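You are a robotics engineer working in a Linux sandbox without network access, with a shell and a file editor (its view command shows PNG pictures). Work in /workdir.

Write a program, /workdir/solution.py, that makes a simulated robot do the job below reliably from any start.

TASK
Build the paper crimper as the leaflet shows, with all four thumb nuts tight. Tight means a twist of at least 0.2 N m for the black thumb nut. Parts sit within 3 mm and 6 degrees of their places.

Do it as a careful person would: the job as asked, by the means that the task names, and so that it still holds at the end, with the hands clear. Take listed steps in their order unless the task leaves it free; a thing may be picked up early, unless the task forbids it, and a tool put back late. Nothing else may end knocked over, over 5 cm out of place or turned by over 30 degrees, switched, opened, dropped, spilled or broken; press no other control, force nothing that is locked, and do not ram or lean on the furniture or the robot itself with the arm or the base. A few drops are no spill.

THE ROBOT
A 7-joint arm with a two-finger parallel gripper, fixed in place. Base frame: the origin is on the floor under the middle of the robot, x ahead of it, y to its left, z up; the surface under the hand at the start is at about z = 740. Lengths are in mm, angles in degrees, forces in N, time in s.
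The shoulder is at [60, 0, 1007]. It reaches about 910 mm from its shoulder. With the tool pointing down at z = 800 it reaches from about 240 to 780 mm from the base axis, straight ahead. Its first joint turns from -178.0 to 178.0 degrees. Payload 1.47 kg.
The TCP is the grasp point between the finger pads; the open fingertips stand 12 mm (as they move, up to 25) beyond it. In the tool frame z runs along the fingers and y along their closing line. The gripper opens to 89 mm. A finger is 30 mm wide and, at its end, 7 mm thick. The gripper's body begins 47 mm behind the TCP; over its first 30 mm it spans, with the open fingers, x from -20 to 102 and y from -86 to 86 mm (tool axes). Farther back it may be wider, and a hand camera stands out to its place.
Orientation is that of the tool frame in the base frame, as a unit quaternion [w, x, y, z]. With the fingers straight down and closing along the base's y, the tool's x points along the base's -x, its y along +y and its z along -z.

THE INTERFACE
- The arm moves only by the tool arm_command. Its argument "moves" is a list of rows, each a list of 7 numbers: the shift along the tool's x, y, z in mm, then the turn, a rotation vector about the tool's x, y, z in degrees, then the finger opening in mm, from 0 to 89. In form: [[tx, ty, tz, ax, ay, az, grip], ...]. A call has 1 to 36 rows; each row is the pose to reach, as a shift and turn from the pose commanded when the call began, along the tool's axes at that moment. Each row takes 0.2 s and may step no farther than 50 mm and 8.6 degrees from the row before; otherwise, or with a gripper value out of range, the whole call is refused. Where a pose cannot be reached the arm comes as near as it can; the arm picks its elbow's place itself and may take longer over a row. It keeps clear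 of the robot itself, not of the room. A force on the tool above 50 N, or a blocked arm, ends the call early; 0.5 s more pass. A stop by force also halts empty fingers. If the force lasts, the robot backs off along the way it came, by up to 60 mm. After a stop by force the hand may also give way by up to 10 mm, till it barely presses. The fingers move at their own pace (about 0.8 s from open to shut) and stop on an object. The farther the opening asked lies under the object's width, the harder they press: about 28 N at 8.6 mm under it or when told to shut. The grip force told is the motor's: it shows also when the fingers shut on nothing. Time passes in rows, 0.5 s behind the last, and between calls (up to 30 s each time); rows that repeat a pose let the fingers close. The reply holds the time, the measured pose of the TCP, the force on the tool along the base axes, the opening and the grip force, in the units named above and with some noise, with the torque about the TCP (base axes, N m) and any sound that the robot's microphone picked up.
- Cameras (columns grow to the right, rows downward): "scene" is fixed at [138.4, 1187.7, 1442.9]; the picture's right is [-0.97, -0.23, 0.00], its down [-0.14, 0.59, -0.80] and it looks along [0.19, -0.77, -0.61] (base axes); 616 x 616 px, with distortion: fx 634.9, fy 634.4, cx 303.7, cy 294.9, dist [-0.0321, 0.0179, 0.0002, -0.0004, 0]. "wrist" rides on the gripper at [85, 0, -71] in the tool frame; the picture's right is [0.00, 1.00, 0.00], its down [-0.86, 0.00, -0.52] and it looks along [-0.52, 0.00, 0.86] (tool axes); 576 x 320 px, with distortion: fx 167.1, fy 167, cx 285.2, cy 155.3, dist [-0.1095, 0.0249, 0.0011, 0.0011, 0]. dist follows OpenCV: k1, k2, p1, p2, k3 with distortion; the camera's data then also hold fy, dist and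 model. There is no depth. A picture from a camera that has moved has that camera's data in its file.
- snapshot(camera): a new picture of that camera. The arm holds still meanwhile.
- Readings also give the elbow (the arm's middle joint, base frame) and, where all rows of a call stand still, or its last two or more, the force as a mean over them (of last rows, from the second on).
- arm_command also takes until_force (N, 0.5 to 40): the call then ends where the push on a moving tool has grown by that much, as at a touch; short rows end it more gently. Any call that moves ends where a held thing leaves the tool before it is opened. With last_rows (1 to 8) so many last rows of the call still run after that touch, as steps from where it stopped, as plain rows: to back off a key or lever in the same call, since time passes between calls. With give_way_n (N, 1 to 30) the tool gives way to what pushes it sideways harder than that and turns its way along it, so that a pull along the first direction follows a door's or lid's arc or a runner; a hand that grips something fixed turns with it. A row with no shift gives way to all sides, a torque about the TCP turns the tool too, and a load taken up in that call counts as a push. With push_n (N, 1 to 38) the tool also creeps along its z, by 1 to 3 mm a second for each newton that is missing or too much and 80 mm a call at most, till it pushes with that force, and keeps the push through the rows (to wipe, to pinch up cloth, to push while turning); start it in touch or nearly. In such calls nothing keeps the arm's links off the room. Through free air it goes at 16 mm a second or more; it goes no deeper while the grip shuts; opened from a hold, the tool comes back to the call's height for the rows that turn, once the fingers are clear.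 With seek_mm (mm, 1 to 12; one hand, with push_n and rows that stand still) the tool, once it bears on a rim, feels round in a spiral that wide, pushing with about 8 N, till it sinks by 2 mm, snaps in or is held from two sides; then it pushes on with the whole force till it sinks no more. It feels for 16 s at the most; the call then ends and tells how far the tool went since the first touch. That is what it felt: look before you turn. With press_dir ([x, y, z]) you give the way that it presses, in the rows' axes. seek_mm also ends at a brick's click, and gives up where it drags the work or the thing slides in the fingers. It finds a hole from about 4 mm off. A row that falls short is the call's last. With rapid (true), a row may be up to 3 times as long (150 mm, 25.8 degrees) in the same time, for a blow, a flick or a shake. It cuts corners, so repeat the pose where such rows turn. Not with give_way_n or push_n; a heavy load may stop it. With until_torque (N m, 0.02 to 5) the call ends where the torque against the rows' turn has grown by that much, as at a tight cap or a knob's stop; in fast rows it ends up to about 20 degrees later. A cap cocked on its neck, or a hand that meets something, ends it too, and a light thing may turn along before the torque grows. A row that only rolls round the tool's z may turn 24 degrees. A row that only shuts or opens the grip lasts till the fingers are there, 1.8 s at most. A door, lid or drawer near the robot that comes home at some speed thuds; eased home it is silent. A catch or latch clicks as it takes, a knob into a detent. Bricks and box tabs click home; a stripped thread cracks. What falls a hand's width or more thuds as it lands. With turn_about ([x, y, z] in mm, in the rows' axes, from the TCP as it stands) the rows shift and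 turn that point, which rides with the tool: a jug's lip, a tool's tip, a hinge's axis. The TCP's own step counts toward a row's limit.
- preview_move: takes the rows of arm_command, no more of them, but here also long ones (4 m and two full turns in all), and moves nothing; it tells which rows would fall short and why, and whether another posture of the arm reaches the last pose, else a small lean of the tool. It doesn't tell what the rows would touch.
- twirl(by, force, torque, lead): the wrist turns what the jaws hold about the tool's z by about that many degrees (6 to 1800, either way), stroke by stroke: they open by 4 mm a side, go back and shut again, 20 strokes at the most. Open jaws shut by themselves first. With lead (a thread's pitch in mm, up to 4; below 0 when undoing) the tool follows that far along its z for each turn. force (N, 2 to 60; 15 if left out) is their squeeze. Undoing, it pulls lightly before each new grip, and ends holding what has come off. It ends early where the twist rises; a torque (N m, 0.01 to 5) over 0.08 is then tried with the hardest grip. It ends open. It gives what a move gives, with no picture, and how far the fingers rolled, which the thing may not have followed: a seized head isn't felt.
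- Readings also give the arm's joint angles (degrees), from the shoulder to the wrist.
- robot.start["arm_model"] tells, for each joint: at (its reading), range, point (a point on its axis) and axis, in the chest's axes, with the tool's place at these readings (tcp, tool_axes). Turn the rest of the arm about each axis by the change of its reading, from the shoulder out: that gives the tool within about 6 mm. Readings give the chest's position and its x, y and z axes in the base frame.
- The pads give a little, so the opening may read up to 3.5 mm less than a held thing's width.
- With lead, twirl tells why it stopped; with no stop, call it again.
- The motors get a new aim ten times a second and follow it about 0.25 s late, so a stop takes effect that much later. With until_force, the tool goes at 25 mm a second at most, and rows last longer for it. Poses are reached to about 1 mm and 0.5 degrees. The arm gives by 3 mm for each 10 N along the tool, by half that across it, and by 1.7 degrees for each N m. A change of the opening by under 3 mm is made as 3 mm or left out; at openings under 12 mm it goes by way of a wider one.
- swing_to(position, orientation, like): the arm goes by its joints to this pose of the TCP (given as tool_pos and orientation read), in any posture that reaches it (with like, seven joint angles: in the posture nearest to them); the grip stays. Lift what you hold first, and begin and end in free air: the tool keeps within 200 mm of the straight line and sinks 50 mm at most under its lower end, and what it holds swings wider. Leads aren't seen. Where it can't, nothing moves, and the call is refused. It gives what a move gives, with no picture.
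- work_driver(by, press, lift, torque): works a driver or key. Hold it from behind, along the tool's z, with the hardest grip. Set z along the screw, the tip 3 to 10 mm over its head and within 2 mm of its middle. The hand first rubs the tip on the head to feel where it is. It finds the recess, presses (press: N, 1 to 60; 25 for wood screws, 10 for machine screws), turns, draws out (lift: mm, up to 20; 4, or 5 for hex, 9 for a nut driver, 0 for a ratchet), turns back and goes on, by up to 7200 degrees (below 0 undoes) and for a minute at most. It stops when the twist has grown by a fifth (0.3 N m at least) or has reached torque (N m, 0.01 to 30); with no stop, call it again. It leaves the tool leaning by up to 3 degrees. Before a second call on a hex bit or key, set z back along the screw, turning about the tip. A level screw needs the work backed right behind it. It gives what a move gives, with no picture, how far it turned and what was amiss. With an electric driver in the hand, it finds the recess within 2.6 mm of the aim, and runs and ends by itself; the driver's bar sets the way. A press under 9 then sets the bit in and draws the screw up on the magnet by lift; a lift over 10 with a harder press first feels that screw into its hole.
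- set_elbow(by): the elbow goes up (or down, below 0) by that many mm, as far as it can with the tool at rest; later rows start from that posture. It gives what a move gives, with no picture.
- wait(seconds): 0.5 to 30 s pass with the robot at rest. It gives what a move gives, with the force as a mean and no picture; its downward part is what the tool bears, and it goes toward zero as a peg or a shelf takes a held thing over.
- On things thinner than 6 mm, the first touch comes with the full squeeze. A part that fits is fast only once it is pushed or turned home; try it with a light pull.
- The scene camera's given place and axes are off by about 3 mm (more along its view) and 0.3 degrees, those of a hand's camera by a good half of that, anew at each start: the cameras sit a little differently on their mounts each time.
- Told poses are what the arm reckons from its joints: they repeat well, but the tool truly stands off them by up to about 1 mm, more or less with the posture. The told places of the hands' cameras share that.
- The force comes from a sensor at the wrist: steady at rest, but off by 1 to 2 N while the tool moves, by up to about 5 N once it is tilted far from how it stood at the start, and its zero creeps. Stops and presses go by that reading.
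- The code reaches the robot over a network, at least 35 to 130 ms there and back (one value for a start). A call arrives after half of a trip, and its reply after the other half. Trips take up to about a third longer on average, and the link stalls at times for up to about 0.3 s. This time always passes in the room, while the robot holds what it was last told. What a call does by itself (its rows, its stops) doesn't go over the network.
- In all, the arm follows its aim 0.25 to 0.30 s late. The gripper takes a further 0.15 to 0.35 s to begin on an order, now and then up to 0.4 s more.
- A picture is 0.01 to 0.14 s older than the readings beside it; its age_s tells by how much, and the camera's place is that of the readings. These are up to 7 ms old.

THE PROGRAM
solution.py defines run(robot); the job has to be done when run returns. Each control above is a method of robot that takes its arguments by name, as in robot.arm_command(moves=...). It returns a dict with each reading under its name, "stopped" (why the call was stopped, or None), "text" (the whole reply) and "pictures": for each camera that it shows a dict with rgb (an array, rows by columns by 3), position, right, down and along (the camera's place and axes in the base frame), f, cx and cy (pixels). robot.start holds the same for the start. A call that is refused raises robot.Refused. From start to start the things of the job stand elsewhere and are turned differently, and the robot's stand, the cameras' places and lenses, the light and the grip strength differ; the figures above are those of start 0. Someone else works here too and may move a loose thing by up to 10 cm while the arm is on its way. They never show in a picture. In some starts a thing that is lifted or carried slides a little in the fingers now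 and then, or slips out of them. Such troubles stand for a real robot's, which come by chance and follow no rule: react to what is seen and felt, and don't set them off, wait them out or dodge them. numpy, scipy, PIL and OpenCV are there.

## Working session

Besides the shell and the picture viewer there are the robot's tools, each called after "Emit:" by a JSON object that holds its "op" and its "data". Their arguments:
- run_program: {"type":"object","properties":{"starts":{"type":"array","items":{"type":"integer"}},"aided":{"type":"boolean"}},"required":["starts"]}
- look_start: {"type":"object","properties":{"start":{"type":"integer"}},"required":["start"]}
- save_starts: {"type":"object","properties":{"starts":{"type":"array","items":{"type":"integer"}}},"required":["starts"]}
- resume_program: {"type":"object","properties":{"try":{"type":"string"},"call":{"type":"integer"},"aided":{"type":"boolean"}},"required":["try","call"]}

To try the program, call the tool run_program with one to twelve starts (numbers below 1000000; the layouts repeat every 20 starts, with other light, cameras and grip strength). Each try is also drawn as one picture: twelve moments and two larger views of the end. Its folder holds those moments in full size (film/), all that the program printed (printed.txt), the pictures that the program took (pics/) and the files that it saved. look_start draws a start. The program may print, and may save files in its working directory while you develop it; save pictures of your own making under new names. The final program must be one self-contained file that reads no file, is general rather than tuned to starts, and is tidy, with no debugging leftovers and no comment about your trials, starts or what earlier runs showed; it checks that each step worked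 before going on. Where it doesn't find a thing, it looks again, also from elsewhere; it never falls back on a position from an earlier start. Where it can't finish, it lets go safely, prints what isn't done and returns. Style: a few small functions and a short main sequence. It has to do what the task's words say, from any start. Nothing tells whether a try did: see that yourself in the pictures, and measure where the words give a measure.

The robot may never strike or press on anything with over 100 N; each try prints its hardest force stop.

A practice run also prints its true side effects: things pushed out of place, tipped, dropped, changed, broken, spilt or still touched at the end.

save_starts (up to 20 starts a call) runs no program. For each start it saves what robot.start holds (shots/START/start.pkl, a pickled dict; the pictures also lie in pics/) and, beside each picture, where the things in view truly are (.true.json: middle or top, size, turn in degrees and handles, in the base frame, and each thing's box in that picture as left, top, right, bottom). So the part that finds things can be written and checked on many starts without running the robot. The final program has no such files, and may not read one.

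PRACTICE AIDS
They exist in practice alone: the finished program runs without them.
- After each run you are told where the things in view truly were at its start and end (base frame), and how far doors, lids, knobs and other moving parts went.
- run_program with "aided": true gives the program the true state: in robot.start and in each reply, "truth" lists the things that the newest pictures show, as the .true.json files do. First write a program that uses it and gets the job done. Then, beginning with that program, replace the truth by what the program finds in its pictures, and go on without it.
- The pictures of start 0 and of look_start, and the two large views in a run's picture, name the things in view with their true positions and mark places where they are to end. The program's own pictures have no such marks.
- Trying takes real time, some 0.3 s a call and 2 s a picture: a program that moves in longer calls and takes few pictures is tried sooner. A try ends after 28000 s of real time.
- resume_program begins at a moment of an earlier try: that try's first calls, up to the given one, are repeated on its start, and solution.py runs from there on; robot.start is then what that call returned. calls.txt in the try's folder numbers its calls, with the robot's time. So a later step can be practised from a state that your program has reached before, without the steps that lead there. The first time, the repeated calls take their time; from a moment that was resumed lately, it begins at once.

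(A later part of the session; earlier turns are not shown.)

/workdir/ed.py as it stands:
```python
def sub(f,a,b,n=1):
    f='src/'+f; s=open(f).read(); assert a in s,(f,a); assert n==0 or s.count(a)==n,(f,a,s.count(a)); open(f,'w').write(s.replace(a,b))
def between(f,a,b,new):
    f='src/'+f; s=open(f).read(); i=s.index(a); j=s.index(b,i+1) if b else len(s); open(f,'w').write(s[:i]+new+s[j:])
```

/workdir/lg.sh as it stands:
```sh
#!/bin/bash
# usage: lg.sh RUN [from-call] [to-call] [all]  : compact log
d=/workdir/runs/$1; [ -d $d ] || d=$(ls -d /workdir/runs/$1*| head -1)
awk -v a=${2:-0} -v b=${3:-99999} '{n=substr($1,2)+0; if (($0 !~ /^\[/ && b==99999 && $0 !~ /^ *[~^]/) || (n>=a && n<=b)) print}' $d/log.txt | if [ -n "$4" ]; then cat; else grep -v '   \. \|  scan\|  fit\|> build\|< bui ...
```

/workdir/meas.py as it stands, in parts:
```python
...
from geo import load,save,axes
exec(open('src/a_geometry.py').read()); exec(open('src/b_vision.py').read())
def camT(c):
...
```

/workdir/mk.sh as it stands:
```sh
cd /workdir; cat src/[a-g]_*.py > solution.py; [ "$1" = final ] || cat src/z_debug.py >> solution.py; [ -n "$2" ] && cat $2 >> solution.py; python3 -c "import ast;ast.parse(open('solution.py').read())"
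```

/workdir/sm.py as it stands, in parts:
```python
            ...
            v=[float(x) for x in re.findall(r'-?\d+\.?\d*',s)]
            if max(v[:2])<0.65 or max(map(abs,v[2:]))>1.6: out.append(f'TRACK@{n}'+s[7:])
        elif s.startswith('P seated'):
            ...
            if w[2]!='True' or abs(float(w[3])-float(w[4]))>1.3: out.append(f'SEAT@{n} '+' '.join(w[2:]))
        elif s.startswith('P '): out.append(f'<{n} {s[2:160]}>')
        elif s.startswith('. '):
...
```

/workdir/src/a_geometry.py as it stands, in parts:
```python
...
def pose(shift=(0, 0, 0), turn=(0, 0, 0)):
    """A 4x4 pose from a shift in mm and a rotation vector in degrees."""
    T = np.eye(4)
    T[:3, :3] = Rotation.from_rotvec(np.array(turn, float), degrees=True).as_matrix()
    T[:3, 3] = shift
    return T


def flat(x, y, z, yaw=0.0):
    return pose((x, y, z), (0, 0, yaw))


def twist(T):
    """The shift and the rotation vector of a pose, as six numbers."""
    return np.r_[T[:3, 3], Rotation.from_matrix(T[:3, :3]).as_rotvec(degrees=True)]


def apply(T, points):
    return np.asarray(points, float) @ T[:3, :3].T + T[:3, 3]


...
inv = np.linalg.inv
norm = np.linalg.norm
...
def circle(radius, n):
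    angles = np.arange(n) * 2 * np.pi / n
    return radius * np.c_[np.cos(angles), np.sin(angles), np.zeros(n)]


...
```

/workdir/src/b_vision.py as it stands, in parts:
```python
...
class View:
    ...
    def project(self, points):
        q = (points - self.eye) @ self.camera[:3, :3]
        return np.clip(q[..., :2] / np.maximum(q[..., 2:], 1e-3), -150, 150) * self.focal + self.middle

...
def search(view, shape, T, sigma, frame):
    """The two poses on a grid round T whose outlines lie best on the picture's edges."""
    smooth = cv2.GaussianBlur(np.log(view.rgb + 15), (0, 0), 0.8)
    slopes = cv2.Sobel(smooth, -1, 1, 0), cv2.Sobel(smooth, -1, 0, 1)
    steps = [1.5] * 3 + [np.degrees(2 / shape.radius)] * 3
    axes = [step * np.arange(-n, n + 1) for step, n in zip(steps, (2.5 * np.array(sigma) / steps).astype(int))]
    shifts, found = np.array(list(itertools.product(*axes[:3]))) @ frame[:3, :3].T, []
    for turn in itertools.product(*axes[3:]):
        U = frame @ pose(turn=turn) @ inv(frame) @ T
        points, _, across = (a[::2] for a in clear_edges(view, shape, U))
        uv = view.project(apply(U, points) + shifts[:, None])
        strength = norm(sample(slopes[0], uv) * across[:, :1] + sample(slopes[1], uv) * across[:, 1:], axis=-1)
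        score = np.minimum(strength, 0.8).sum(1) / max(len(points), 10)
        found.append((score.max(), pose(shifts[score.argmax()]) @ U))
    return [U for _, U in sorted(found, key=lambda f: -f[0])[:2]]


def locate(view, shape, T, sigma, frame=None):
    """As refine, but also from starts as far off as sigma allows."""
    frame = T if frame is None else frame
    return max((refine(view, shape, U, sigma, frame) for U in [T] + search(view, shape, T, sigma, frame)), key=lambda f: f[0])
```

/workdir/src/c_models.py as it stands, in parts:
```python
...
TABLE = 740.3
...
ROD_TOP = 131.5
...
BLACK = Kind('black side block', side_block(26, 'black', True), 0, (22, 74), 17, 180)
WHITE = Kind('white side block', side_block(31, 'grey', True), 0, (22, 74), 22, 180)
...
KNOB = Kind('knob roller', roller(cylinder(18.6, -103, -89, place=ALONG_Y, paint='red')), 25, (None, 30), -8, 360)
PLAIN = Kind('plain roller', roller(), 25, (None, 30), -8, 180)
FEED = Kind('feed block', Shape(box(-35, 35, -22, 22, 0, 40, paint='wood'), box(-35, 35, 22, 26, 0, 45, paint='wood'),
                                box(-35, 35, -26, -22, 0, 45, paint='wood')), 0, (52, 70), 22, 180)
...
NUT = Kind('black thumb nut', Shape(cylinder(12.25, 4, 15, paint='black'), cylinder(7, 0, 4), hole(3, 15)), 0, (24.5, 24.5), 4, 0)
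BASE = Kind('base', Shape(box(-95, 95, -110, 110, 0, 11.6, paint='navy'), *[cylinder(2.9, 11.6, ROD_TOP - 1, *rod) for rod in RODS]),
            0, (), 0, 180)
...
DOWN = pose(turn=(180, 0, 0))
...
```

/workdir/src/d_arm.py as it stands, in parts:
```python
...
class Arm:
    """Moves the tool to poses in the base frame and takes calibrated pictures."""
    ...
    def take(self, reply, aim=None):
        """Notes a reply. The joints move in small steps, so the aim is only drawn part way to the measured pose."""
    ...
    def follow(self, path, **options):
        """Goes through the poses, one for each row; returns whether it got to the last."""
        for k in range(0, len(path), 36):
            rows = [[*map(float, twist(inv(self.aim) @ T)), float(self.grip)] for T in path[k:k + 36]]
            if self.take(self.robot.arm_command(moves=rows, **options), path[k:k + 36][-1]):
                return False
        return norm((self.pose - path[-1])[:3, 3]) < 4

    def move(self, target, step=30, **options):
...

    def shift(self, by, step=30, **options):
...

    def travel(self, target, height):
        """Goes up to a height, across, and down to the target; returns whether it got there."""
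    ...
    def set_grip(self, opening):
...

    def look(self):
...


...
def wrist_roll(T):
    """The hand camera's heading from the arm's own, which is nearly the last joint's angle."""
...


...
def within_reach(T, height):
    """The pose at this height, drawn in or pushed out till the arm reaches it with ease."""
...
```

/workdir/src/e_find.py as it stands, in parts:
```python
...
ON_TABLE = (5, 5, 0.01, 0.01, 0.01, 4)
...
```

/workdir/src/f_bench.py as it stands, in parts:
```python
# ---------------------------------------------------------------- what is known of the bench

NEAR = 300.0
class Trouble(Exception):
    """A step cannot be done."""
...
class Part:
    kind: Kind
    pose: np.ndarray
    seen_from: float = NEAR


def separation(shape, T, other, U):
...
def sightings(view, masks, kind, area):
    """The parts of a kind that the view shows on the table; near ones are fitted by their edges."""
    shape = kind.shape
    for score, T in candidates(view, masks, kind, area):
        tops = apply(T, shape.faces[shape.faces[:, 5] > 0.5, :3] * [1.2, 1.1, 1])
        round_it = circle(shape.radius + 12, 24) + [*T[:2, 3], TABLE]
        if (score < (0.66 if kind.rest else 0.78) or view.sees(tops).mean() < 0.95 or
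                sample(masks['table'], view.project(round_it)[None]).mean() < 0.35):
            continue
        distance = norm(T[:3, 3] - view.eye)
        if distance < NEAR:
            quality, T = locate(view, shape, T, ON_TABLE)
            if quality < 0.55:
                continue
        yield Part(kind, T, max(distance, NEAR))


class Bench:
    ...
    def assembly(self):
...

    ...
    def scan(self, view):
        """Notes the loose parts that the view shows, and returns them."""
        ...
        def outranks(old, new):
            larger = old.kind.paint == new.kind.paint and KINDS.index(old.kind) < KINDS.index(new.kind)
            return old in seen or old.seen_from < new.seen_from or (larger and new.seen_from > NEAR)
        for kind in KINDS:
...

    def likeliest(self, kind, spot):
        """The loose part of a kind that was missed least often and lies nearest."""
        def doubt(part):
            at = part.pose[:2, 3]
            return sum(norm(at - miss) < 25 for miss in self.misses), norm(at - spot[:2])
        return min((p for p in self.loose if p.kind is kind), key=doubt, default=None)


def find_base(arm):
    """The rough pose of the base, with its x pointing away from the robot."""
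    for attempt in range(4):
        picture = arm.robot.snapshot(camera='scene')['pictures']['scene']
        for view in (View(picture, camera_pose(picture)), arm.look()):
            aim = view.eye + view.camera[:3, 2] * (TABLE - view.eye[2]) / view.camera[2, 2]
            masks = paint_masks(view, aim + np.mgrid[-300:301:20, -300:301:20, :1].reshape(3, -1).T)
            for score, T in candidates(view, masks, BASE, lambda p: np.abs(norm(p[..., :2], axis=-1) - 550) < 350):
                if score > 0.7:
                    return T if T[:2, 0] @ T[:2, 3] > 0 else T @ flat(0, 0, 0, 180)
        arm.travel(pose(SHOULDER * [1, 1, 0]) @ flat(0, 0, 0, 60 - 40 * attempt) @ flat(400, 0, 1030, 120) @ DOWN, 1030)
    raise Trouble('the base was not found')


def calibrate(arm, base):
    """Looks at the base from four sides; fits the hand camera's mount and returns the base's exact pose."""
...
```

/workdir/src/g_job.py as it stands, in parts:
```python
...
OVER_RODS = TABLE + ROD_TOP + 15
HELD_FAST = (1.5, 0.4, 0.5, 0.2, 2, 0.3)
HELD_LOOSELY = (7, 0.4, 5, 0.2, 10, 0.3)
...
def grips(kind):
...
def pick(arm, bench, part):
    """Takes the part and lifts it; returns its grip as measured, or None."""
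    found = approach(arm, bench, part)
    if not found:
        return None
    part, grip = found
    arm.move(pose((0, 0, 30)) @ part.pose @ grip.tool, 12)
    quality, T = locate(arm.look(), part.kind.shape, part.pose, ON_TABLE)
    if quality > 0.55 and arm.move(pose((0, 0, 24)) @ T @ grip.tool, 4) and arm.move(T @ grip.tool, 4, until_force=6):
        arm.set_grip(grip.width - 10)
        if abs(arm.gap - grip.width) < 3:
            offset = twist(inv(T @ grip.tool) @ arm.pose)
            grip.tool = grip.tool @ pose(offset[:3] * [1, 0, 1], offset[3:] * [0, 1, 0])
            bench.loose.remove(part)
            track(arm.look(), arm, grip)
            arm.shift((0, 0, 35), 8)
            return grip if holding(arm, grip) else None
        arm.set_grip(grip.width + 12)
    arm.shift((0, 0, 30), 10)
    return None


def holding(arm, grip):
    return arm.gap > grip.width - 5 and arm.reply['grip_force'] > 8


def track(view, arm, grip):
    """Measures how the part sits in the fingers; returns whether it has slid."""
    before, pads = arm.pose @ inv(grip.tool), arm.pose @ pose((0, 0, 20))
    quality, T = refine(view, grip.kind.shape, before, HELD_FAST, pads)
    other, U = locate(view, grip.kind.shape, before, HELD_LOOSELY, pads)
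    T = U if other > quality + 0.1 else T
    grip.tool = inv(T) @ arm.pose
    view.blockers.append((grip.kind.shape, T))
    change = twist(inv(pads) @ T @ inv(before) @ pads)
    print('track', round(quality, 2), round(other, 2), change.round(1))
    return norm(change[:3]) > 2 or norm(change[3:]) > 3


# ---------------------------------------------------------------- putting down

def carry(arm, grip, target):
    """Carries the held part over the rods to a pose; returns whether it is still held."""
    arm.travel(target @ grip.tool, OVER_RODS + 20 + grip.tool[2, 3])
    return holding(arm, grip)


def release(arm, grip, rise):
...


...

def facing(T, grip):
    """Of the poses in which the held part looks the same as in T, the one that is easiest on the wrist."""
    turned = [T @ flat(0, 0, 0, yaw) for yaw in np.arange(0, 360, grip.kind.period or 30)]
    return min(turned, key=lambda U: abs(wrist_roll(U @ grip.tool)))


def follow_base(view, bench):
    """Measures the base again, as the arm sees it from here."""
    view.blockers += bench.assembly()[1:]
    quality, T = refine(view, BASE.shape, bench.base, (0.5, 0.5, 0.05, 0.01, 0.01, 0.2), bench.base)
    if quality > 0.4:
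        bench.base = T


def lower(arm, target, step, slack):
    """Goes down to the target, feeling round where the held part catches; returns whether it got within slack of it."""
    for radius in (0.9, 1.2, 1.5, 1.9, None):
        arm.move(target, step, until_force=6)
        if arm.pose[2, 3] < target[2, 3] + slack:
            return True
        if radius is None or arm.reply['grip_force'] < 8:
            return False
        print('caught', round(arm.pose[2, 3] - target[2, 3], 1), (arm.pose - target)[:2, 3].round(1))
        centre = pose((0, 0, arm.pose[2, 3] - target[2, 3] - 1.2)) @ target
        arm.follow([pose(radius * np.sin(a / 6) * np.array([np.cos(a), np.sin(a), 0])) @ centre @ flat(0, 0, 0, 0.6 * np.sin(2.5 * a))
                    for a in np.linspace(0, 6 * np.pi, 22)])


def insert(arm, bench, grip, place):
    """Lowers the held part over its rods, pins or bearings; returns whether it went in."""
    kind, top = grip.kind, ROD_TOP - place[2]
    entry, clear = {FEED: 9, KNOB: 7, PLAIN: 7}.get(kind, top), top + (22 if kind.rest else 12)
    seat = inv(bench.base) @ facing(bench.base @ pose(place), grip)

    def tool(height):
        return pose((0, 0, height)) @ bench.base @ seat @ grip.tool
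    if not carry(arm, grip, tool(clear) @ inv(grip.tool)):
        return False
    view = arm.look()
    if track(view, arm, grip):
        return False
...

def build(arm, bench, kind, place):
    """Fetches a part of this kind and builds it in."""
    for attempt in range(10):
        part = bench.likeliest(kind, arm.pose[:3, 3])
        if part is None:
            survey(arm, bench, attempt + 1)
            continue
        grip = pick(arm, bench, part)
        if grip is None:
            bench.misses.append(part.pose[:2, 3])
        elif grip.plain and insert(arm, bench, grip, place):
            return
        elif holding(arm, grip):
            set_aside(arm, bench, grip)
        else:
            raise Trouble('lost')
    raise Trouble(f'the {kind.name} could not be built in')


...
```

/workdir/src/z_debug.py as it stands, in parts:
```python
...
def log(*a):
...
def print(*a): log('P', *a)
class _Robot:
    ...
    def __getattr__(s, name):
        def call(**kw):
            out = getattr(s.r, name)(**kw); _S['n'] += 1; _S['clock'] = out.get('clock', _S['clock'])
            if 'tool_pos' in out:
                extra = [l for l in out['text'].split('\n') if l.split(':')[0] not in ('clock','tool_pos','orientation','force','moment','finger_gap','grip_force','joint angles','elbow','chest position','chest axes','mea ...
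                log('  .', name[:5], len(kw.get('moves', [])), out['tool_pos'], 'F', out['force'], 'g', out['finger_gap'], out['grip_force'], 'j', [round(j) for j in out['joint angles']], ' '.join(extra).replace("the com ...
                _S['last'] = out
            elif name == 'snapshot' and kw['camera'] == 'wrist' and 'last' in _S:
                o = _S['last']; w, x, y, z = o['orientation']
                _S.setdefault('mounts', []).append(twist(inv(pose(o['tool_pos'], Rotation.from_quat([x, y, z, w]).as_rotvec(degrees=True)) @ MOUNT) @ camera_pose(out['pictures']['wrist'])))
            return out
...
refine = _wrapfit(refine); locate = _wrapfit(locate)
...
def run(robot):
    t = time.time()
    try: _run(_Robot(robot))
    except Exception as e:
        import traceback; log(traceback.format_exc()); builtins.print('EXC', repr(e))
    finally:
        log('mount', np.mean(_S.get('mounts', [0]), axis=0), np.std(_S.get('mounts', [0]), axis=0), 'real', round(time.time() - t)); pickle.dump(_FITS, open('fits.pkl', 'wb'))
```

```bash
cd /workdir && grep "fit base\|< calibrate" runs/014_start4/log.txt | cut -c1-120 | sed 's/  */ /g'; W=170 ./lg.sh 014_start4 276 292 all | cut -c1-150
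```

```text
[14 16s] < calibrate (480.1,100.3,740.3 y-0.1 t0.0)
[74 116s] fit base ref (480.5,100.6,740.3 y0.1 t0.0) [ 0.4 0.3 0. 0. -0. 0.1] q=0.88
[106 179s] fit base ref (480.3,100.5,740.3 y0.0 t0.0) [-0.2 -0.2 0. 0. 0. -0.1] q=0.84
[145 246s] fit base ref (480.4,100.0,740.4 y-0.1 t0.0) [ 0.1 -0.5 0. -0. -0. -0.1] q=0.88
[167 285s] fit base ref (480.2,100.2,740.4 y-0.0 t0.0) [-0.2 0.2 0. 0. 0. 0.1] q=0.80
[189 321s] fit base ref (480.6,100.9,740.4 y0.1 t0.0) [ 0.4 0.6 0. 0. -0. 0.1] q=0.77
[214 368s] fit base ref (480.3,100.3,740.4 y-0.0 t0.0) [-0.2 -0.5 0. -0. 0. -0.1] q=0.68
[236 407s] fit base ref (480.4,100.3,740.4 y-0.0 t0.0) [ 0. -0. -0. -0. 0. -0.] q=0.90
[257 441s] fit base ref (480.5,100.4,740.4 y0.0 t0.0) [0.1 0.1 0. 0. 0. 0.1] q=0.75
[282 490s] fit base ref (480.8,100.5,740.4 y-0.1 t0.0) [ 0.3 0.1 0. -0. -0. -0.1] q=0.90
[314 550s] fit base ref (481.2,100.5,740.5 y-0.2 t0.0) [ 0.4 0. 0. -0. -0. -0.2] q=0.87
[345 611s] fit base ref (481.5,99.4,740.5 y-0.7 t0.0) [ 0.2 -1.1 0. -0. -0. -0.4] q=0.60
[376 672s] fit base ref (481.7,100.9,740.5 y-0.6 t0.0) [ 0.2 1.5 0. -0. -0. 0. ] q=0.84
[407 730s] fit base ref (481.7,100.8,740.5 y-0.9 t0.0) [-0. -0.1 0. 0. 0. -0.3] q=0.82
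[438 790s] fit base ref (482.0,100.5,740.5 y-0.9 t0.0) [ 0.4 -0.3 0. -0. -0. 0. ] q=0.85
[469 848s] fit base ref (482.0,100.5,740.5 y-0.8 t0.0) [-0.1 0. 0. 0. -0. 0. ] q=0.76
[500 908s] fit base ref (482.3,100.6,740.5 y-0.8 t0.0) [ 0.3 0.1 0. -0. -0. 0. ] q=0.84
[531 969s] fit base ref (482.1,101.0,740.5 y-0.7 t0.0) [-0.1 0.3 0. -0. -0. 0.1] q=0.80
[562 1028s] fit base ref (482.5,100.8,740.5 y-0.9 t0.0) [ 0.3 -0.1 0. -0. -0. -0.2] q=0.69
[276 479s] . arm_c 7 [299.5, 548.1, 784.6] F [0.1, 0.0, -0.1] g 33.6 0.0 j [61, 38, 6, 96, -5, 47, -81] 
[277 481s] . arm_c 2 [299.5, 548.1, 784.8] F [0.1, 0.1, 0.1] g 22.1 27.7 j [61, 38, 6, 96, -5, 47, -81] 
[278 481s] fit teal ref (299.9,548.6,740.3 y150.1 t0.3) [-0.1 0.2 -0. -0. -0.3 0.1] q=0.99
[278 481s] fit teal loc (299.9,548.6,740.3 y150.1 t0.3) [-0.1 0.2 -0. -0. -0.3 0.1] q=0.99
[278 481s] P track 0.99 0.99 [-0.1 0.2 -0. -0. -0.3 0.1]
[279 482s] . arm_c 5 [299.3, 547.5, 819.6] F [0.1, 0.0, -0.8] g 22.1 27.6 j [60, 34, 7, 95, -5, 51, -81] 
[279 482s] < pick teal(-0.4,0.2,44.5 y0.1 t0.4) w22 l0 True
[279 482s] > insert teal(-0.4,0.2,44.5 y0.1 t0.4) w22 l0 True [0 68 71.00]
[280 489s] . arm_c 25 [480.8, 169.6, 951.1] F [0.1, 0.2, -0.7] g 22.1 27.7 j [39, -3, -16, 123, -1, 59, 22] 
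[281 490s] . arm_c 2 [479.7, 169.4, 928.0] F [-0.1, 0.1, -0.4] g 22.1 28.3 j [38, -1, -16, 125, 0, 56, 22] 
[282 490s] fit teal ref (480.3,169.7,883.6 y-0.1 t0.2) [-0.2 -0. 0.1 -0. -0.2 0. ] q=0.89
[282 490s] fit teal loc (480.1,169.7,883.4 y-0.1 t0.2) [-0.4 -0. 0.3 -0. -0.3 0. ] q=0.89
[282 490s] P track 0.89 0.89 [-0.2 -0. 0.1 -0. -0.2 0. ]
[282 490s] fit base ref (480.8,100.5,740.4 y-0.1 t0.0) [ 0.3 0.1 0. -0. -0. -0.1] q=0.90
[283 491s] . arm_c 2 [480.9, 168.5, 921.7] F [0.0, 0.2, -0.7] g 22.1 27.6 j [38, 0, -16, 125, 0, 55, 22] 
[284 493s] . arm_c 16 [480.9, 169.0, 915.7] F [-0.7, 0.1, -0.4] g 22.1 27.6 j [38, 0, -16, 126, 0, 54, 22] stopped in row 8: touch; 
[284 493s] P caught 16.2 [0.2 0.3]
[285 498s] . arm_c 22 [479.9, 168.9, 913.6] F [-2.6, -0.8, -0.6] g 22.1 27.9 j [38, 0, -16, 126, 0, 53, 22] 
[286 501s] . arm_c 10 [480.0, 168.8, 903.1] F [-0.2, 0.1, -0.1] g 22.1 27.8 j [38, 1, -16, 127, 0, 52, 22] stopped in row 10: touch; 
[286 501s] P caught 3.6 [-0.7 0.1]
[287 506s] . arm_c 22 [480.0, 168.8, 903.1] F [-3.8, -1.2, 3.4] g 22.1 28.0 j [38, 1, -16, 127, 0, 52, 22] 
[288 507s] . arm_c 2 [480.1, 168.8, 903.1] F [-5.3, -1.9, 7.1] g 22.1 27.6 j [38, 1, -16, 127, 0, 52, 22] 
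[288 507s] P caught 3.6 [-0.6 0.1]
[289 512s] . arm_c 22 [480.1, 169.0, 902.9] F [-8.3, -3.0, 11.3] g 22.1 27.3 j [37, 1, -15, 127, 0, 51, 22] 
[290 513s] . arm_c 2 [480.1, 169.0, 902.9] F [-10.1, -3.6, 14.7] g 22.1 27.9 j [37, 1, -15, 127, 0, 51, 22] 
[290 513s] P caught 3.4 [-0.6 0.3]
[291 518s] . arm_c 22 [480.4, 169.0, 902.7] F [-12.3, -3.5, 17.4] g 22.1 28.1 j [37, 1, -15, 127, 0, 52, 22] 
[292 519s] . arm_c 2 [480.4, 169.0, 902.7] F [-14.2, -4.3, 21.3] g 22.1 27.9 j [37, 1, -15, 127, 0, 52, 22] 
[292 519s] P seat False 46.7 0
```

```bash
cd /workdir && grep "\. twirl" runs/014_start1/log.txt | cut -c1-420 | sed -n '1,3p;10,13p'; grep "fit base\|< calibrate" runs/014_start1/log.txt | cut -c1-120 | sed 's/  */ /g' | awk 'NR%2==1'
```

```text
[452 792s]   . twirl 0 [503.3, -218.4, 895.3] F [0.0, 0.2, 0.2] g 36.3 0.0 j [-1, 10, -27, 118, 6, 53, 155] fingers rolled: 1070.0 strokes: 7
[454 863s]   . twirl 0 [503.7, -218.5, 892.2] F [0.1, 0.2, 0.4] g 35.5 0.0 j [-1, 11, -26, 118, 6, 53, 155] fingers rolled: 1080.0 strokes: 7
[456 886s]   . twirl 0 [503.2, -218.4, 892.0] F [0.1, 0.2, 0.7] g 35.5 0.1 j [-16, 10, -11, 118, 2, 53, -28] fingers rolled: 47.0 strokes: 2 stopped: the twist at the wrist rose to the torque asked for
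[559 1392s]   . twirl 0 [555.4, -82.6, 898.6] F [0.2, 0.5, 0.4] g 35.5 0.1 j [8, 11, -19, 116, 5, 53, 152] fingers rolled: 1050.0 strokes: 7
[561 1453s]   . twirl 0 [555.1, -82.4, 896.3] F [0.2, 0.3, 0.3] g 35.5 0.1 j [8, 11, -18, 116, 3, 53, 154] fingers rolled: 900.0 strokes: 6
[563 1514s]   . twirl 0 [558.2, -82.2, 895.5] F [0.3, 0.5, 0.6] g 35.5 0.0 j [35, 16, -48, 115, 14, 55, 175] fingers rolled: 721.0 strokes: 7
[565 1564s]   . twirl 0 [555.9, -82.7, 896.5] F [0.5, 0.4, 0.5] g 35.5 0.1 j [30, 14, -42, 116, 10, 54, 60] fingers rolled: 193.0 strokes: 6 stopped: the twist at the wrist rose to the torque asked for
[16 24s] < calibrate (529.1,-150.8,740.3 y0.0 t0.0)
[90 161s] fit base ref (529.4,-151.0,740.3 y-0.0 t0.0) [ 0.1 -0.5 0. -0. 0. 0. ] q=0.72
[134 238s] fit base ref (529.2,-150.5,740.4 y0.0 t0.0) [ 0. 0.2 0. 0. 0. -0.1] q=0.65
[174 308s] fit base ref (529.1,-150.7,740.4 y0.1 t0.0) [-0.2 0.2 -0. -0. 0. 0.1] q=0.87
[215 370s] fit base ref (529.4,-150.8,740.4 y-0.1 t0.0) [ 0.4 -0.2 0. 0. 0. -0.1] q=0.91
[259 444s] fit base ref (529.4,-150.7,740.4 y-0.0 t0.0) [0. 0.2 0. 0. 0. 0.1] q=0.79
[304 515s] fit base ref (528.7,-150.5,740.4 y0.0 t0.0) [-0.3 0.1 0. 0. 0. -0. ] q=0.92
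[407 655s] fit base ref (529.4,-151.1,740.4 y-0.1 t0.0) [ 0.1 -0.4 0. -0. 0. -0.1] q=0.80
[449 723s] fit base ref (529.0,-150.5,740.4 y0.0 t0.0) [ 0. 0.2 -0. 0. 0. -0. ] q=0.88
[532 1143s] fit base ref (529.2,-150.9,740.4 y-0.0 t0.0) [ 0.2 -0.1 0. -0. -0. -0.1] q=0.91
```

```bash
cd /workdir && W=150 ./lg.sh 014_start1 43 56 all | grep -v "fit [tywfp]"; grep -c "swing" runs/014_start*/log.txt; grep "swing" runs/014_start4/log.txt | head -4 | cut -c1-200; python3 pic.py 014_start1 49 52 76 113
```

```text
[43 72s] scan blaock(612,499) blanut(679,161) 2.5s
[43 72s] < survey None
[43 72s] > build black [0 -68 14.00]
[43 72s] > pick black(471.6,149.9,740.3 y55.3 t0.0)
[44 79s] . arm_c 12 [471.2, 149.9, 917.0] F [0.5, 0.3, 0.2] g 34.0 0.0 j [30, -3, -10, 129, -1, 54, -35] 
[45 80s] . arm_c 3 [471.5, 149.7, 873.7] F [0.3, 0.4, 0.1] g 34.0 0.1 j [30, 1, -10, 132, 0, 47, -35] 
[46 80s] fit black loc (469.4,148.6,740.3 y51.9 t0.0) [-1.2 0.1 -0. -0. -0. -3.3] q=0.86
[46 80s] scan plaler(586,99) whiock(371,192) blaock(469,149) yelfer(414,66) yelfer(417,279) 1.3s
[47 83s] . arm_c 6 [469.2, 148.5, 811.8] F [0.5, 0.2, 0.4] g 34.0 0.1 j [29, 9, -9, 135, 2, 36, -34] 
[48 83s] fit black loc (465.3,163.6,740.3 y53.2 t0.0) [ 9.2 12.6 -0. 0. 0. 1.3] q=0.26
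[49 85s] . arm_c 3 [468.9, 148.8, 842.1] F [0.3, 0.2, 0.1] g 34.0 0.0 j [29, 5, -9, 134, 1, 41, -33] 
[49 85s] < pick None
[49 85s] > pick black(207.6,-74.1,740.3 y39.5 t0.0)
[50 92s] . arm_c 31 [208.0, -75.0, 916.8] F [0.4, 0.4, 0.0] g 34.0 0.1 j [-18, -46, 17, 162, -10, 83, 135] 
[51 93s] . arm_c 3 [206.5, -75.0, 868.3] F [0.6, 0.3, 0.2] g 34.0 0.1 j [-18, -41, 19, 168, -9, 73, 139] 
[52 93s] scan cridge(323,-333) whiock(339,-202) 1.3s
[52 93s] < pick None
[52 93s] > pick black(442.4,-401.7,740.3 y15.8 t0.0)
[53 100s] . arm_c 26 [442.6, -401.3, 916.3] F [0.0, 0.8, -0.1] g 34.0 0.0 j [-3, 28, -52, 100, 24, 64, -78] 
[54 102s] . swing 0 [443.0, -401.8, 917.0] F [0.5, 0.5, 0.3] g 34.0 0.0 j [-36, 19, -12, 102, 4, 60, -65] 
[55 103s] . arm_c 3 [442.3, -401.5, 873.2] F [0.4, 0.2, 0.1] g 34.0 0.0 j [-36, 22, -12, 105, 5, 54, -66] 
[56 103s] fit black loc (439.4,-404.4,740.3 y13.4 t0.0) [-3.3 -0. -0. 0. -0. -2.4] q=0.95
[56 103s] scan feeock(413,-596) teaock(436,-310) blaock(439,-404) 2.1s
runs/014_start1/log.txt:12
runs/014_start4/log.txt:11
[16 23s]   . swing 0 [419.4, -279.7, 980.6] F [0.1, 0.0, 0.1] g 88.8 0.0 j [-32, -3, -5, 118, -1, 65, -38] 
[23 34s]   . swing 0 [419.9, -29.2, 980.2] F [0.2, 0.1, -0.2] g 88.8 0.0 j [-11, -22, 6, 136, 2, 66, -6] 
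[30 45s]   . swing 0 [420.3, 229.8, 980.3] F [0.0, 0.1, -0.2] g 88.8 0.0 j [30, -9, 2, 124, 0, 64, 32] 
[37 59s]   . swing 0 [420.7, 479.8, 980.1] F [-0.1, 0.0, 0.2] g 88.8 0.1 j [50, 26, 4, 80, -2, 74, 54] 
```

View /workdir/view/p.png

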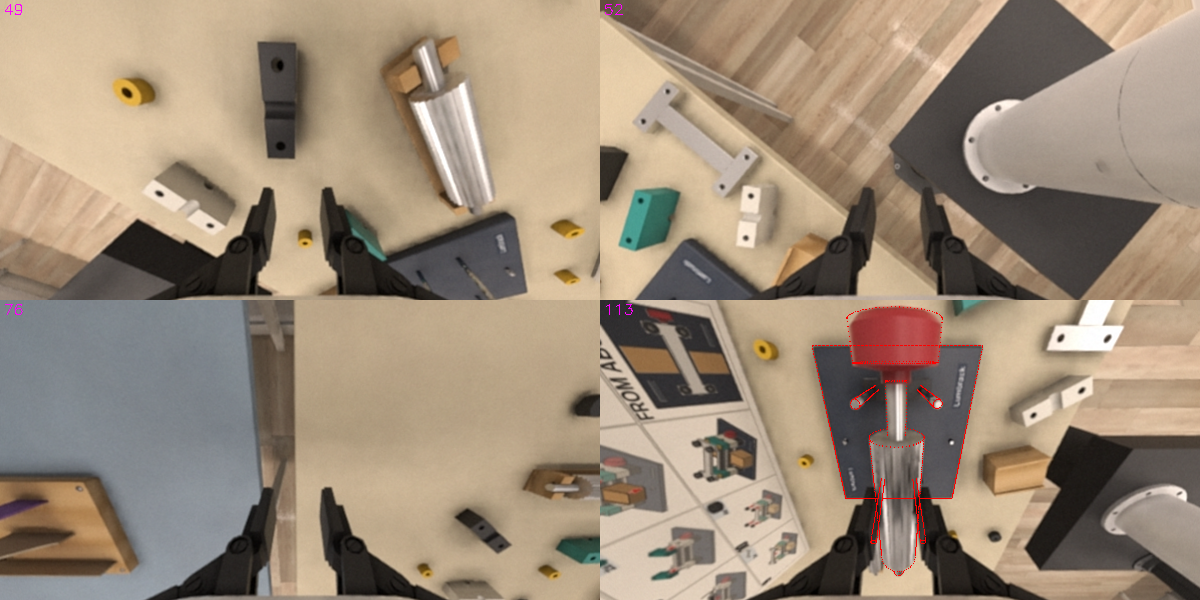

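```bash
cd /workdir
cat > src/x_exp.py <<'E'

def run(robot):
    import builtins, time
    arm = Arm(robot)
    arm.grip = 0
    T = flat(430, 120, 769, 0) @ DOWN
    t = time.time(); arm.travel(T, 950); builtins.print('travel', time.time() - t, arm.reply['clock'])
    t = time.time(); arm.look(); builtins.print('look', time.time() - t)
    for f in (10, 20, 30):
        t = time.time(); arm.shift((0, 18 if f == 10 else 8, 0), 1, until_force=f)
        builtins.print(f, arm.reply['tool_pos'], arm.reply['force'], arm.reply['stopped'], time.time() - t, arm.reply['clock'])
    arm.shift((0, -15, 0), 5)
    arm.shift((0, 0, 150))
    builtins.print(calibrate(arm, flat(430, 250, TABLE))[:2, 3])
E
bash mk.sh dbg src/x_exp.py
```

```text
(no output)
```

Emit:
{"op": "run_program", "data": {"starts": [17]}}

```text
start 17: the program ran to its end; ended at 39 s after 20 calls; force stops 0; side effects: none; picture: runs/015_start17/film.png
truly, at the start (base frame, mm): black side block middle [362.0, 582.0, 753.0], turned 108.0 degrees; black side block middle [404.0, -7.0, 753.0], turned 153.0 degrees; white side block middle [539.0, 443.0, 755.0], turned 163.0 degrees; white side block middle [348.0, -153.0, 755.0], turned 38.0 degrees; teal side block middle [291.0, 571.0, 754.0], turned 172.0 degrees; teal side block middle [242.0, -122.0, 754.0], turned 31.0 degrees; knob roller middle [484.0, -11.0, 765.0], turned -90.0 degrees; plain roller middle [486.0, 500.0, 765.0], turned -90.0 degrees; crimper bridge middle [235.0, 266.0, 744.0], turned -90.0 degrees; yellow buffer middle [420.0, 503.0, 747.0], turned 158.0 degrees; yellow buffer middle [297.0, 454.0, 747.0], turned 8.0 degrees; yellow buffer middle [318.0, -63.0, 747.0], turned 58.0 degrees;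 yellow buffer middle [601.0, -46.0, 747.0], turned 61.0 degrees; feed block middle [405.0, 683.0, 762.0], turned 126.0 degrees; feed block middle [435.0, -162.0, 762.0], turned 13.0 degrees; black thumb nut middle [357.0, 441.0, 747.0], turned 168.0 degrees
truly, at the end (base frame, mm): black side block middle [362.0, 582.0, 753.0], turned 108.0 degrees; black side block middle [404.0, -7.0, 753.0], turned 153.0 degrees; white side block middle [539.0, 443.0, 755.0], turned 163.0 degrees; white side block middle [348.0, -153.0, 755.0], turned 38.0 degrees; teal side block middle [291.0, 571.0, 754.0], turned 172.0 degrees; teal side block middle [242.0, -122.0, 754.0], turned 31.0 degrees; knob roller middle [484.0, -11.0, 765.0], turned -90.0 degrees; plain roller middle [486.0, 500.0, 765.0], turned -90.0 degrees; crimper bridge middle [235.0, 266.0, 744.0], turned -90.0 degrees; yellow buffer middle [420.0, 503.0, 747.0], turned 158.0 degrees; yellow buffer middle [297.0, 454.0, 747.0], turned 8.0 degrees; yellow buffer middle [318.0, -63.0, 747.0], turned 58.0 degrees; yellow buffer middle [601.0, -46.0, 747.0], turned 61.0 degrees; feed block middle [405.0, 683.0, 762.0], turned 126.0 degrees; feed block middle [435.0, -162.0, 762.0], turned 13.0 degrees; black thumb nut middle [357.0, 441.0, 747.0], turned 168.0 degrees
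travel 7.0772669315338135 9.1
look 0.6474201679229736
10 [429.7, 126.8, 769.1] [0.1, -1.0, 0.6] stopped in row 14: the force on the tool changed by as much as was asked; the commanded pose now lies on the row's line, as far along as the tool got 3.1799046993255615 12.7
20 [429.7, 129.9, 769.7] [-0.6, -10.3, 3.2] None 3.075819492340088 15.1
30 [429.4, 137.7, 769.5] [0.3, -10.1, 3.1] None 2.7560603618621826 17.3
[429.88 260.57]
```

```bash
cd /workdir && python3 - <<'E'
from ed import *
sub('b_vision.py','''    smooth = cv2.GaussianBlur(np.log(view.rgb + 15), (0, 0), 0.8)
''','''    coarse = max(1, sigma[0] / 7.5)
    smooth = coarse * cv2.GaussianBlur(np.log(view.rgb + 15), (0, 0), 0.8 * coarse)
''')
sub('b_vision.py',"steps = [1.5] * 3 + [np.degrees(2 / shape.radius)] * 3","steps = coarse * np.repeat([1.5, np.degrees(2 / shape.radius)], 3)")
sub('f_bench.py',"    seen_from: float = NEAR\n","    seen_from: float = NEAR\n    quality: float = 1.0\n")
sub('f_bench.py','''        distance = norm(T[:3, 3] - view.eye)
        if distance < NEAR:
            quality, T = locate(view, shape, T, ON_TABLE)
            if quality < 0.55:
                continue
        yield Part(kind, T, max(distance, NEAR))
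''','''        distance = max(norm(T[:3, 3] - view.eye), NEAR)
        quality, fitted = locate(view, shape, T, ON_TABLE)
        if quality > 0.5:
            yield Part(kind, fitted, distance)
        elif distance > NEAR:
            yield Part(kind, T, distance + 1000)
''')
sub('f_bench.py',"    quality: float = 1.0\n","")
sub('f_bench.py',"    seen_from: float = NEAR\n","    doubt: float = NEAR\n")
sub('f_bench.py','''"""The parts of a kind that the view shows on the table; near ones are fitted by their edges."""''','''"""The parts of a kind that the view shows on the table; doubt grows with distance and with edges that do not fit."""''')
sub('f_bench.py',"old.seen_from < new.seen_from or (larger and new.seen_from > NEAR)","old.doubt < new.doubt or (larger and new.doubt > NEAR)")
between('f_bench.py','    def likeliest','def find_base','''    def likeliest(self, kind, spot):
        """The loose part of a kind that is surest, was missed least often and lies nearest."""
        def cost(part):
            at = part.pose[:2, 3]
            return (part.doubt > 1000) * 1500 + sum(norm(at - miss) < 25 for miss in self.misses) * 1000 + norm(at - spot[:2])
        return min((p for p in self.loose if p.kind is kind), key=cost, default=None)


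''')
sub('g_job.py','HELD_FAST = (1.5, 0.4, 0.5, 0.2, 2, 0.3)','HELD_FAST = (1.5, 0.4, 0.15, 0.2, 2, 0.3)')
sub('g_job.py','''        arm.set_grip(grip.width + 12)
    arm.shift((0, 0, 30), 10)
    return None
''','''        arm.set_grip(grip.width + 12)
    arm.shift((0, 0, 30), 10)
    arm.move(within_reach(arm.aim, TABLE + 150), 20)
    bench.loose.remove(part)
    bench.scan(arm.look())
    return None
''')
between('g_job.py','def track','# ------','''def track(view, arm, grip):
    """Measures how the part sits in the fingers; returns whether it has slid."""
    shape, before, pads = grip.kind.shape, arm.pose @ inv(grip.tool), arm.pose @ pose((0, 0, 20))
    quality, T = refine(view, shape, before, HELD_FAST, pads)
    other, U = locate(view, shape, before, HELD_LOOSELY, pads)

    def pixels(A):
        return norm(view.project(apply(A, shape.edges[:, :3])) - view.project(apply(before, shape.edges[:, :3])), axis=1).mean()
    if other > quality + 0.1 and pixels(U) > 2:
        T = U
    print('track', round(quality, 2), round(other, 2), twist(inv(pads) @ T @ inv(before) @ pads).round(1), round(pixels(T), 1))
    grip.tool = inv(T) @ arm.pose
    view.blockers.append((shape, T))
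    return pixels(T) > 2


''')
between('g_job.py','def facing','def build','''def facing(T, grip):
    """Of the poses in which the held part looks the same as in T, the one that is easiest on the wrist."""
    turned = [T @ flat(0, 0, 0, yaw) for yaw in np.arange(0, 360, grip.kind.period or 15)]
    return min(turned, key=lambda U: abs(wrist_roll(U @ grip.tool) - (NUT_ROLL if grip.kind is NUT else 0)))


def base_has_moved(view, bench):
    """Looks whether the base still stands in its place, and notes the new one if not."""
    def fit(T, *sigmas):
        for sigma in sigmas:
            quality, T = locate(view, BASE.shape, T, sigma)
        return quality, T
    view.blockers += bench.assembly()[1:]
    quality, T = fit(bench.base, (2, 2, 0.01, 0.01, 0.01, 0.5))
    if quality < 0.45:
        quality, T = fit(bench.base, (45, 45, 0.01, 0.01, 0.01, 12), ON_TABLE)
    moved = quality > 0.4 and norm(apply(T, circle(70, 8)) - apply(bench.base, circle(70, 8)), axis=1).max() > 1.8
    if moved:
        print('base moved', round(quality, 2), twist(inv(bench.base) @ T).round(1))
        bench.base = T
    return moved


def lower(arm, grip, levels, goal):
    """Lowers the tool through the levels till it is under the goal; where the part catches, it tries beside that spot."""
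    caught_at = np.inf
    while True:
        arm.follow([pose((0, 0, z - arm.aim[2, 3])) @ arm.aim for z in levels if z < arm.aim[2, 3]], until_force=4)
        if arm.pose[2, 3] < goal or not holding(arm, grip):
            return holding(arm, grip)
        print('caught', round(arm.pose[2, 3] - levels[-1], 1))
        if arm.pose[2, 3] < caught_at - 2.5:
            caught_at, above, offsets = arm.pose[2, 3], pose((0, 0, 2.5)) @ arm.aim, list(BESIDE)
        if not offsets:
            return False
        arm.follow([above, above @ pose(offsets.pop(0))])


def insert(arm, bench, grip, place):
    """Lowers the held part over its rods, pins or bearings; returns whether it went in."""
    kind, top = grip.kind, ROD_TOP - place[2]
    entry, clear = {FEED: 9, KNOB: 7, PLAIN: 7}.get(kind, top), top + (22 if kind.rest else 12)
    seat = inv(bench.base) @ facing(bench.base @ pose(place), grip)

    def tool(height):
        return pose((0, 0, height)) @ bench.base @ seat @ grip.tool
    for _ in range(3):
        if not carry(arm, grip, tool(clear) @ inv(grip.tool)):
            return False
        view = arm.look()
        if track(view, arm, grip):
            return False
        if not base_has_moved(view, bench):
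            break
    arm.move(tool(clear - 6), 3)
    home = tool(0)[2, 3]
    stop = max(0, TABLE + ROD_TOP - 44 - home) if kind in (BLACK, WHITE) else 0
    heights = np.r_[clear:entry + 6:-4, entry + 4:max(entry - 17, 4):-1.5, entry - 17:stop + 4:-4, stop + 4:(stop or -2.5) - 0.1:-1]
    done = lower(arm, grip, home + heights, home + (7 if kind is NUT else stop + 2))
    print('seat', done, round(arm.pose[2, 3] - home, 1), round(5.5 if kind is NUT else stop, 1))
    if not done:
        arm.shift((0, 0, home + clear - arm.aim[2, 3]), 4, until_force=20)
        return False
    if kind is NUT:
        screw(arm, home)
    release(arm, grip, max(TABLE + ROD_TOP + 35 - arm.pose[2, 3], 25))
    check_seat(arm, bench, kind, seat)
    bench.built.append(Part(kind, seat))
    return True


def check_seat(arm, bench, kind, seat):
    view = arm.look()
    view.blockers += bench.assembly()
    quality, T = locate(view, kind.shape, bench.base @ seat, (0.55, 0.55, 12, 0.3, 0.3, 0.4))
    print('seated', round(quality, 2), twist(inv(bench.base @ seat) @ T).round(1))


def screw(arm, home):
    """Turns the nut between the fingers down till it is tight; home is the tool's level then."""
    start = arm.aim
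    for _ in range(8):
        arm.take(arm.robot.twirl(by=900, force=15, torque=NUT_TORQUE, lead=PITCH))
        arm.grip, rolled = 36, arm.reply['fingers rolled']
        print('twirl', (arm.pose - start)[:2, 3].round(1), round(arm.pose[2, 3] - home, 1), rolled, arm.reply['strokes'], bool(arm.reply['stopped']))
        if arm.reply['stopped']:
            return
        start = pose((0, 0, max(home - start[2, 3], -PITCH * rolled / 360))) @ start
        arm.move(start)
    raise Trouble('a thumb nut did not get tight')


def retighten(arm, bench):
    """Tries each nut once more, since the buffers give as its neighbours are done up."""
    grip = next(grips(NUT))
    for nut in (p for p in bench.built if p.kind is NUT):
        tool = facing(bench.base @ nut.pose, grip) @ grip.tool
        arm.travel(pose((0, 0, 25)) @ tool, 0)
        arm.move(tool, 4, until_force=6)
        screw(arm, tool[2, 3])
        release(arm, grip, 30)


''')
sub('g_job.py','''# ---------------------------------------------------------------- putting down
''','''# ---------------------------------------------------------------- putting down

NUT_TORQUE = 0.35
NUT_ROLL = -70
PITCH = 1.0
BESIDE = [*circle(0.8, 4)[[0, 2, 1, 3]], *circle(1.4, 8)[[0, 4, 1, 5, 3, 7, 2, 6]], *circle(0.6, 3), *circle(2.2, 8)]

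''')
sub('g_job.py',"        build(arm, bench, kind, place)\n","        build(arm, bench, kind, place)\n    retighten(arm, bench)\n    arm.shift((0, 0, 60))\n")
sub('z_debug.py',"            out = getattr(s.r, name)(**kw);","            t0 = time.time(); out = getattr(s.r, name)(**kw); _S['t_' + name] = _S.get('t_' + name, 0) + time.time() - t0;")
sub('z_debug.py',"'real', round","{k: round(v) for k, v in _S.items() if k[:2] == 't_'}, 'real', round")
s=open('sm.py').read()
s=s.replace("max(map(abs,v[2:]))>1.6","v[-1]>1.5").replace("max(v[:2])<0.65","max(v[:2])<0.5").replace("elif s.startswith('P '): out.append(f'<{n} {s[2:160]}>')","elif s.startswith('P twirl'): out.append(s[7:].replace(' ','_').replace('False','').replace('True','T'))\n        elif s.startswith('P '): out.append(f'<{n} {s[2:160]}>')")
open('sm.py','w').write(s)
E
bash mk.sh
```

```text
(no output)
```

Emit:
{"op": "run_program", "data": {"starts": [4,0,16]}}

```text
start 4: the program ran to its end; ended at 1570 s after 586 calls; force stops 0; side effects: none; picture: runs/016_start4/film.png
truly, at the start (base frame, mm): black side block middle [630.0, 454.0, 753.0], turned 171.0 degrees; black side block middle [289.0, -42.0, 753.0], turned -4.0 degrees; white side block middle [290.0, 407.0, 755.0], turned -20.0 degrees; white side block middle [439.0, -141.0, 755.0], turned -45.0 degrees; teal side block middle [299.0, 548.0, 754.0], turned -119.0 degrees; teal side block middle [337.0, -124.0, 754.0], turned -6.0 degrees; knob roller middle [534.0, -161.0, 765.0], turned -90.0 degrees; plain roller middle [536.0, 350.0, 765.0], turned -90.0 degrees; crimper bridge middle [302.0, 198.0, 744.0], turned 97.0 degrees; yellow buffer middle [393.0, 258.0, 747.0], turned -146.0 degrees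; yellow buffer middle [394.0, 522.0, 747.0], turned 136.0 degrees; yellow buffer middle [627.0, 58.0, 747.0], turned 169.0 degrees; yellow buffer middle [626.0, -23.0, 747.0], turned -91.0 degrees; feed block middle [442.0, 397.0, 762.0], turned -162.0 degrees; feed block middle [394.0, -349.0, 762.0], turned -15.0 degrees; black thumb nut middle [629.0, 197.0, 747.0], turned 150.0 degrees
truly, at the end (base frame, mm): black side block middle [480.0, 32.0, 767.0], turned 90.0 degrees; black side block middle [481.0, 168.0, 767.0], turned 91.0 degrees; white side block middle [480.0, 168.0, 795.0], turned -90.0 degrees; white side block middle [480.0, 33.0, 795.0], turned -90.0 degrees; teal side block middle [480.0, 169.0, 825.0], turned 90.0 degrees; teal side block middle [480.0, 33.0, 825.0], turned 90.0 degrees; knob roller middle [481.0, 90.0, 779.0], turned -90.0 degrees; plain roller middle [480.0, 101.0, 810.0], turned -90.0 degrees; crimper bridge middle [480.0, 100.0, 857.0], turned 90.0 degrees; yellow buffer middle [454.0, 32.0, 846.0], turned 167.0 degrees; yellow buffer middle [506.0, 32.0, 846.0], turned 139.0 degrees; yellow buffer middle [454.0, 169.0, 846.0], turned -39.0 degrees; feed block middle [534.0, 100.0, 776.0], turned 89.0 degrees; feed block middle [426.0, 101.0, 776.0], turned 90.0 degrees; black thumb nut middle [506.0, 32.0, 869.0], turned 22.0 degrees; black thumb nut middle [454.0, 168.0, 869.0], turned 80.0 degrees

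start 0: the program ran to its end; ended at 1749 s after 642 calls; force stops 0; side effects: none; picture: runs/016_start0/film.png
truly, at the start (base frame, mm): black side block middle [582.0, 413.0, 753.0], turned 11.0 degrees; black side block middle [417.0, 115.0, 753.0], turned -152.0 degrees; white side block middle [396.0, 656.0, 755.0], turned -86.0 degrees; white side block middle [337.0, 100.0, 755.0], turned 43.0 degrees; teal side block middle [362.0, 570.0, 754.0], turned -80.0 degrees; teal side block middle [330.0, 172.0, 754.0], turned -73.0 degrees; knob roller middle [484.0, 89.0, 765.0], turned -90.0 degrees; plain roller middle [486.0, 600.0, 765.0], turned -90.0 degrees; crimper bridge middle [242.0, 372.0, 744.0], turned -86.0 degrees; yellow buffer middle [380.0, 502.0, 747.0], turned -77.0 degrees; yellow buffer middle [534.0, 615.0, 747.0], turned -118.0 degrees; yellow buffer middle [238.0, 46.0, 747.0], turned -96.0 degrees; yellow buffer middle [620.0, -48.0, 747.0], turned -87.0 degrees; feed block middle [285.0, 684.0, 762.0], turned 55.0 degrees; feed block middle [310.0, -34.0, 762.0], turned -127.0 degrees; black thumb nut middle [368.0, 784.0, 747.0], turned -56.0 degrees
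truly, at the end (base frame, mm): black side block middle [430.0, 282.0, 767.0], turned -90.0 degrees; black side block middle [430.0, 418.0, 767.0], turned -89.0 degrees; white side block middle [430.0, 419.0, 795.0], turned -90.0 degrees; white side block middle [430.0, 283.0, 795.0], turned 90.0 degrees; teal side block middle [430.0, 418.0, 825.0], turned -90.0 degrees; teal side block middle [430.0, 282.0, 825.0], turned -90.0 degrees; knob roller middle [430.0, 340.0, 779.0], turned -90.0 degrees; plain roller middle [430.0, 350.0, 810.0], turned -90.0 degrees; crimper bridge middle [430.0, 351.0, 857.0], turned -90.0 degrees; yellow buffer middle [404.0, 282.0, 846.0], turned -101.0 degrees; yellow buffer middle [404.0, 418.0, 846.0], turned -126.0 degrees; yellow buffer middle [456.0, 282.0, 846.0], turned -92.0 degrees; yellow buffer middle [456.0, 418.0, 846.0], turned -42.0 degrees; feed block middle [484.0, 350.0, 776.0], turned -90.0 degrees; feed block middle [376.0, 350.0, 776.0], turned -90.0 degrees; black thumb nut middle [456.0, 418.0, 869.0], turned -177.0 degrees

start 16: the program ran to its end; ended at 1482 s after 508 calls; force stops 0; side effects: none; picture: runs/016_start16/film.png
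truly, at the start (base frame, mm): black side block middle [387.0, 479.0, 753.0], turned 19.0 degrees; black side block middle [411.0, 48.0, 753.0], turned 43.0 degrees; white side block middle [485.0, 586.0, 755.0], turned -124.0 degrees; white side block middle [535.0, 21.0, 755.0], turned 43.0 degrees; teal side block middle [533.0, 398.0, 754.0], turned 82.0 degrees; teal side block middle [452.0, -137.0, 754.0], turned 104.0 degrees; knob roller middle [634.0, -61.0, 765.0], turned -90.0 degrees; plain roller middle [636.0, 450.0, 765.0], turned -90.0 degrees; crimper bridge middle [403.0, 241.0, 744.0], turned -74.0 degrees; yellow buffer middle [436.0, 426.0, 747.0], turned 83.0 degrees; yellow buffer middle [623.0, 650.0, 747.0], turned -54.0 degrees; yellow buffer middle [481.0, -89.0, 747.0], turned -171.0 degrees; yellow buffer middle [689.0, -29.0, 747.0], turned -152.0 degrees; feed block middle [730.0, 546.0, 762.0], turned -68.0 degrees; feed block middle [508.0, -270.0, 762.0], turned -68.0 degrees; black thumb nut middle [381.0, 404.0, 747.0], turned 127.0 degrees
truly, at the end (base frame, mm): black side block middle [580.0, 132.0, 767.0], turned -90.0 degrees; black side block middle [579.0, 268.0, 767.0], turned 90.0 degrees; white side block middle [579.0, 268.0, 795.0], turned -90.0 degrees; white side block middle [579.0, 132.0, 795.0], turned 90.0 degrees; teal side block middle [580.0, 132.0, 825.0], turned 90.0 degrees; teal side block middle [581.0, 267.0, 825.0], turned 90.0 degrees; knob roller middle [580.0, 189.0, 779.0], turned -90.0 degrees; plain roller middle [580.0, 201.0, 810.0], turned -90.0 degrees; crimper bridge middle [579.0, 200.0, 857.0], turned -90.0 degrees; yellow buffer middle [554.0, 131.0, 846.0], turned 52.0 degrees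; yellow buffer middle [606.0, 269.0, 846.0], turned -68.0 degrees; yellow buffer middle [554.0, 268.0, 846.0], turned -122.0 degrees; yellow buffer middle [606.0, 131.0, 846.0], turned -144.0 degrees; feed block middle [634.0, 200.0, 776.0], turned -90.0 degrees; feed block middle [525.0, 200.0, 776.0], turned -90.0 degrees; black thumb nut middle [554.0, 268.0, 869.0], turned -7.0 degrees
```

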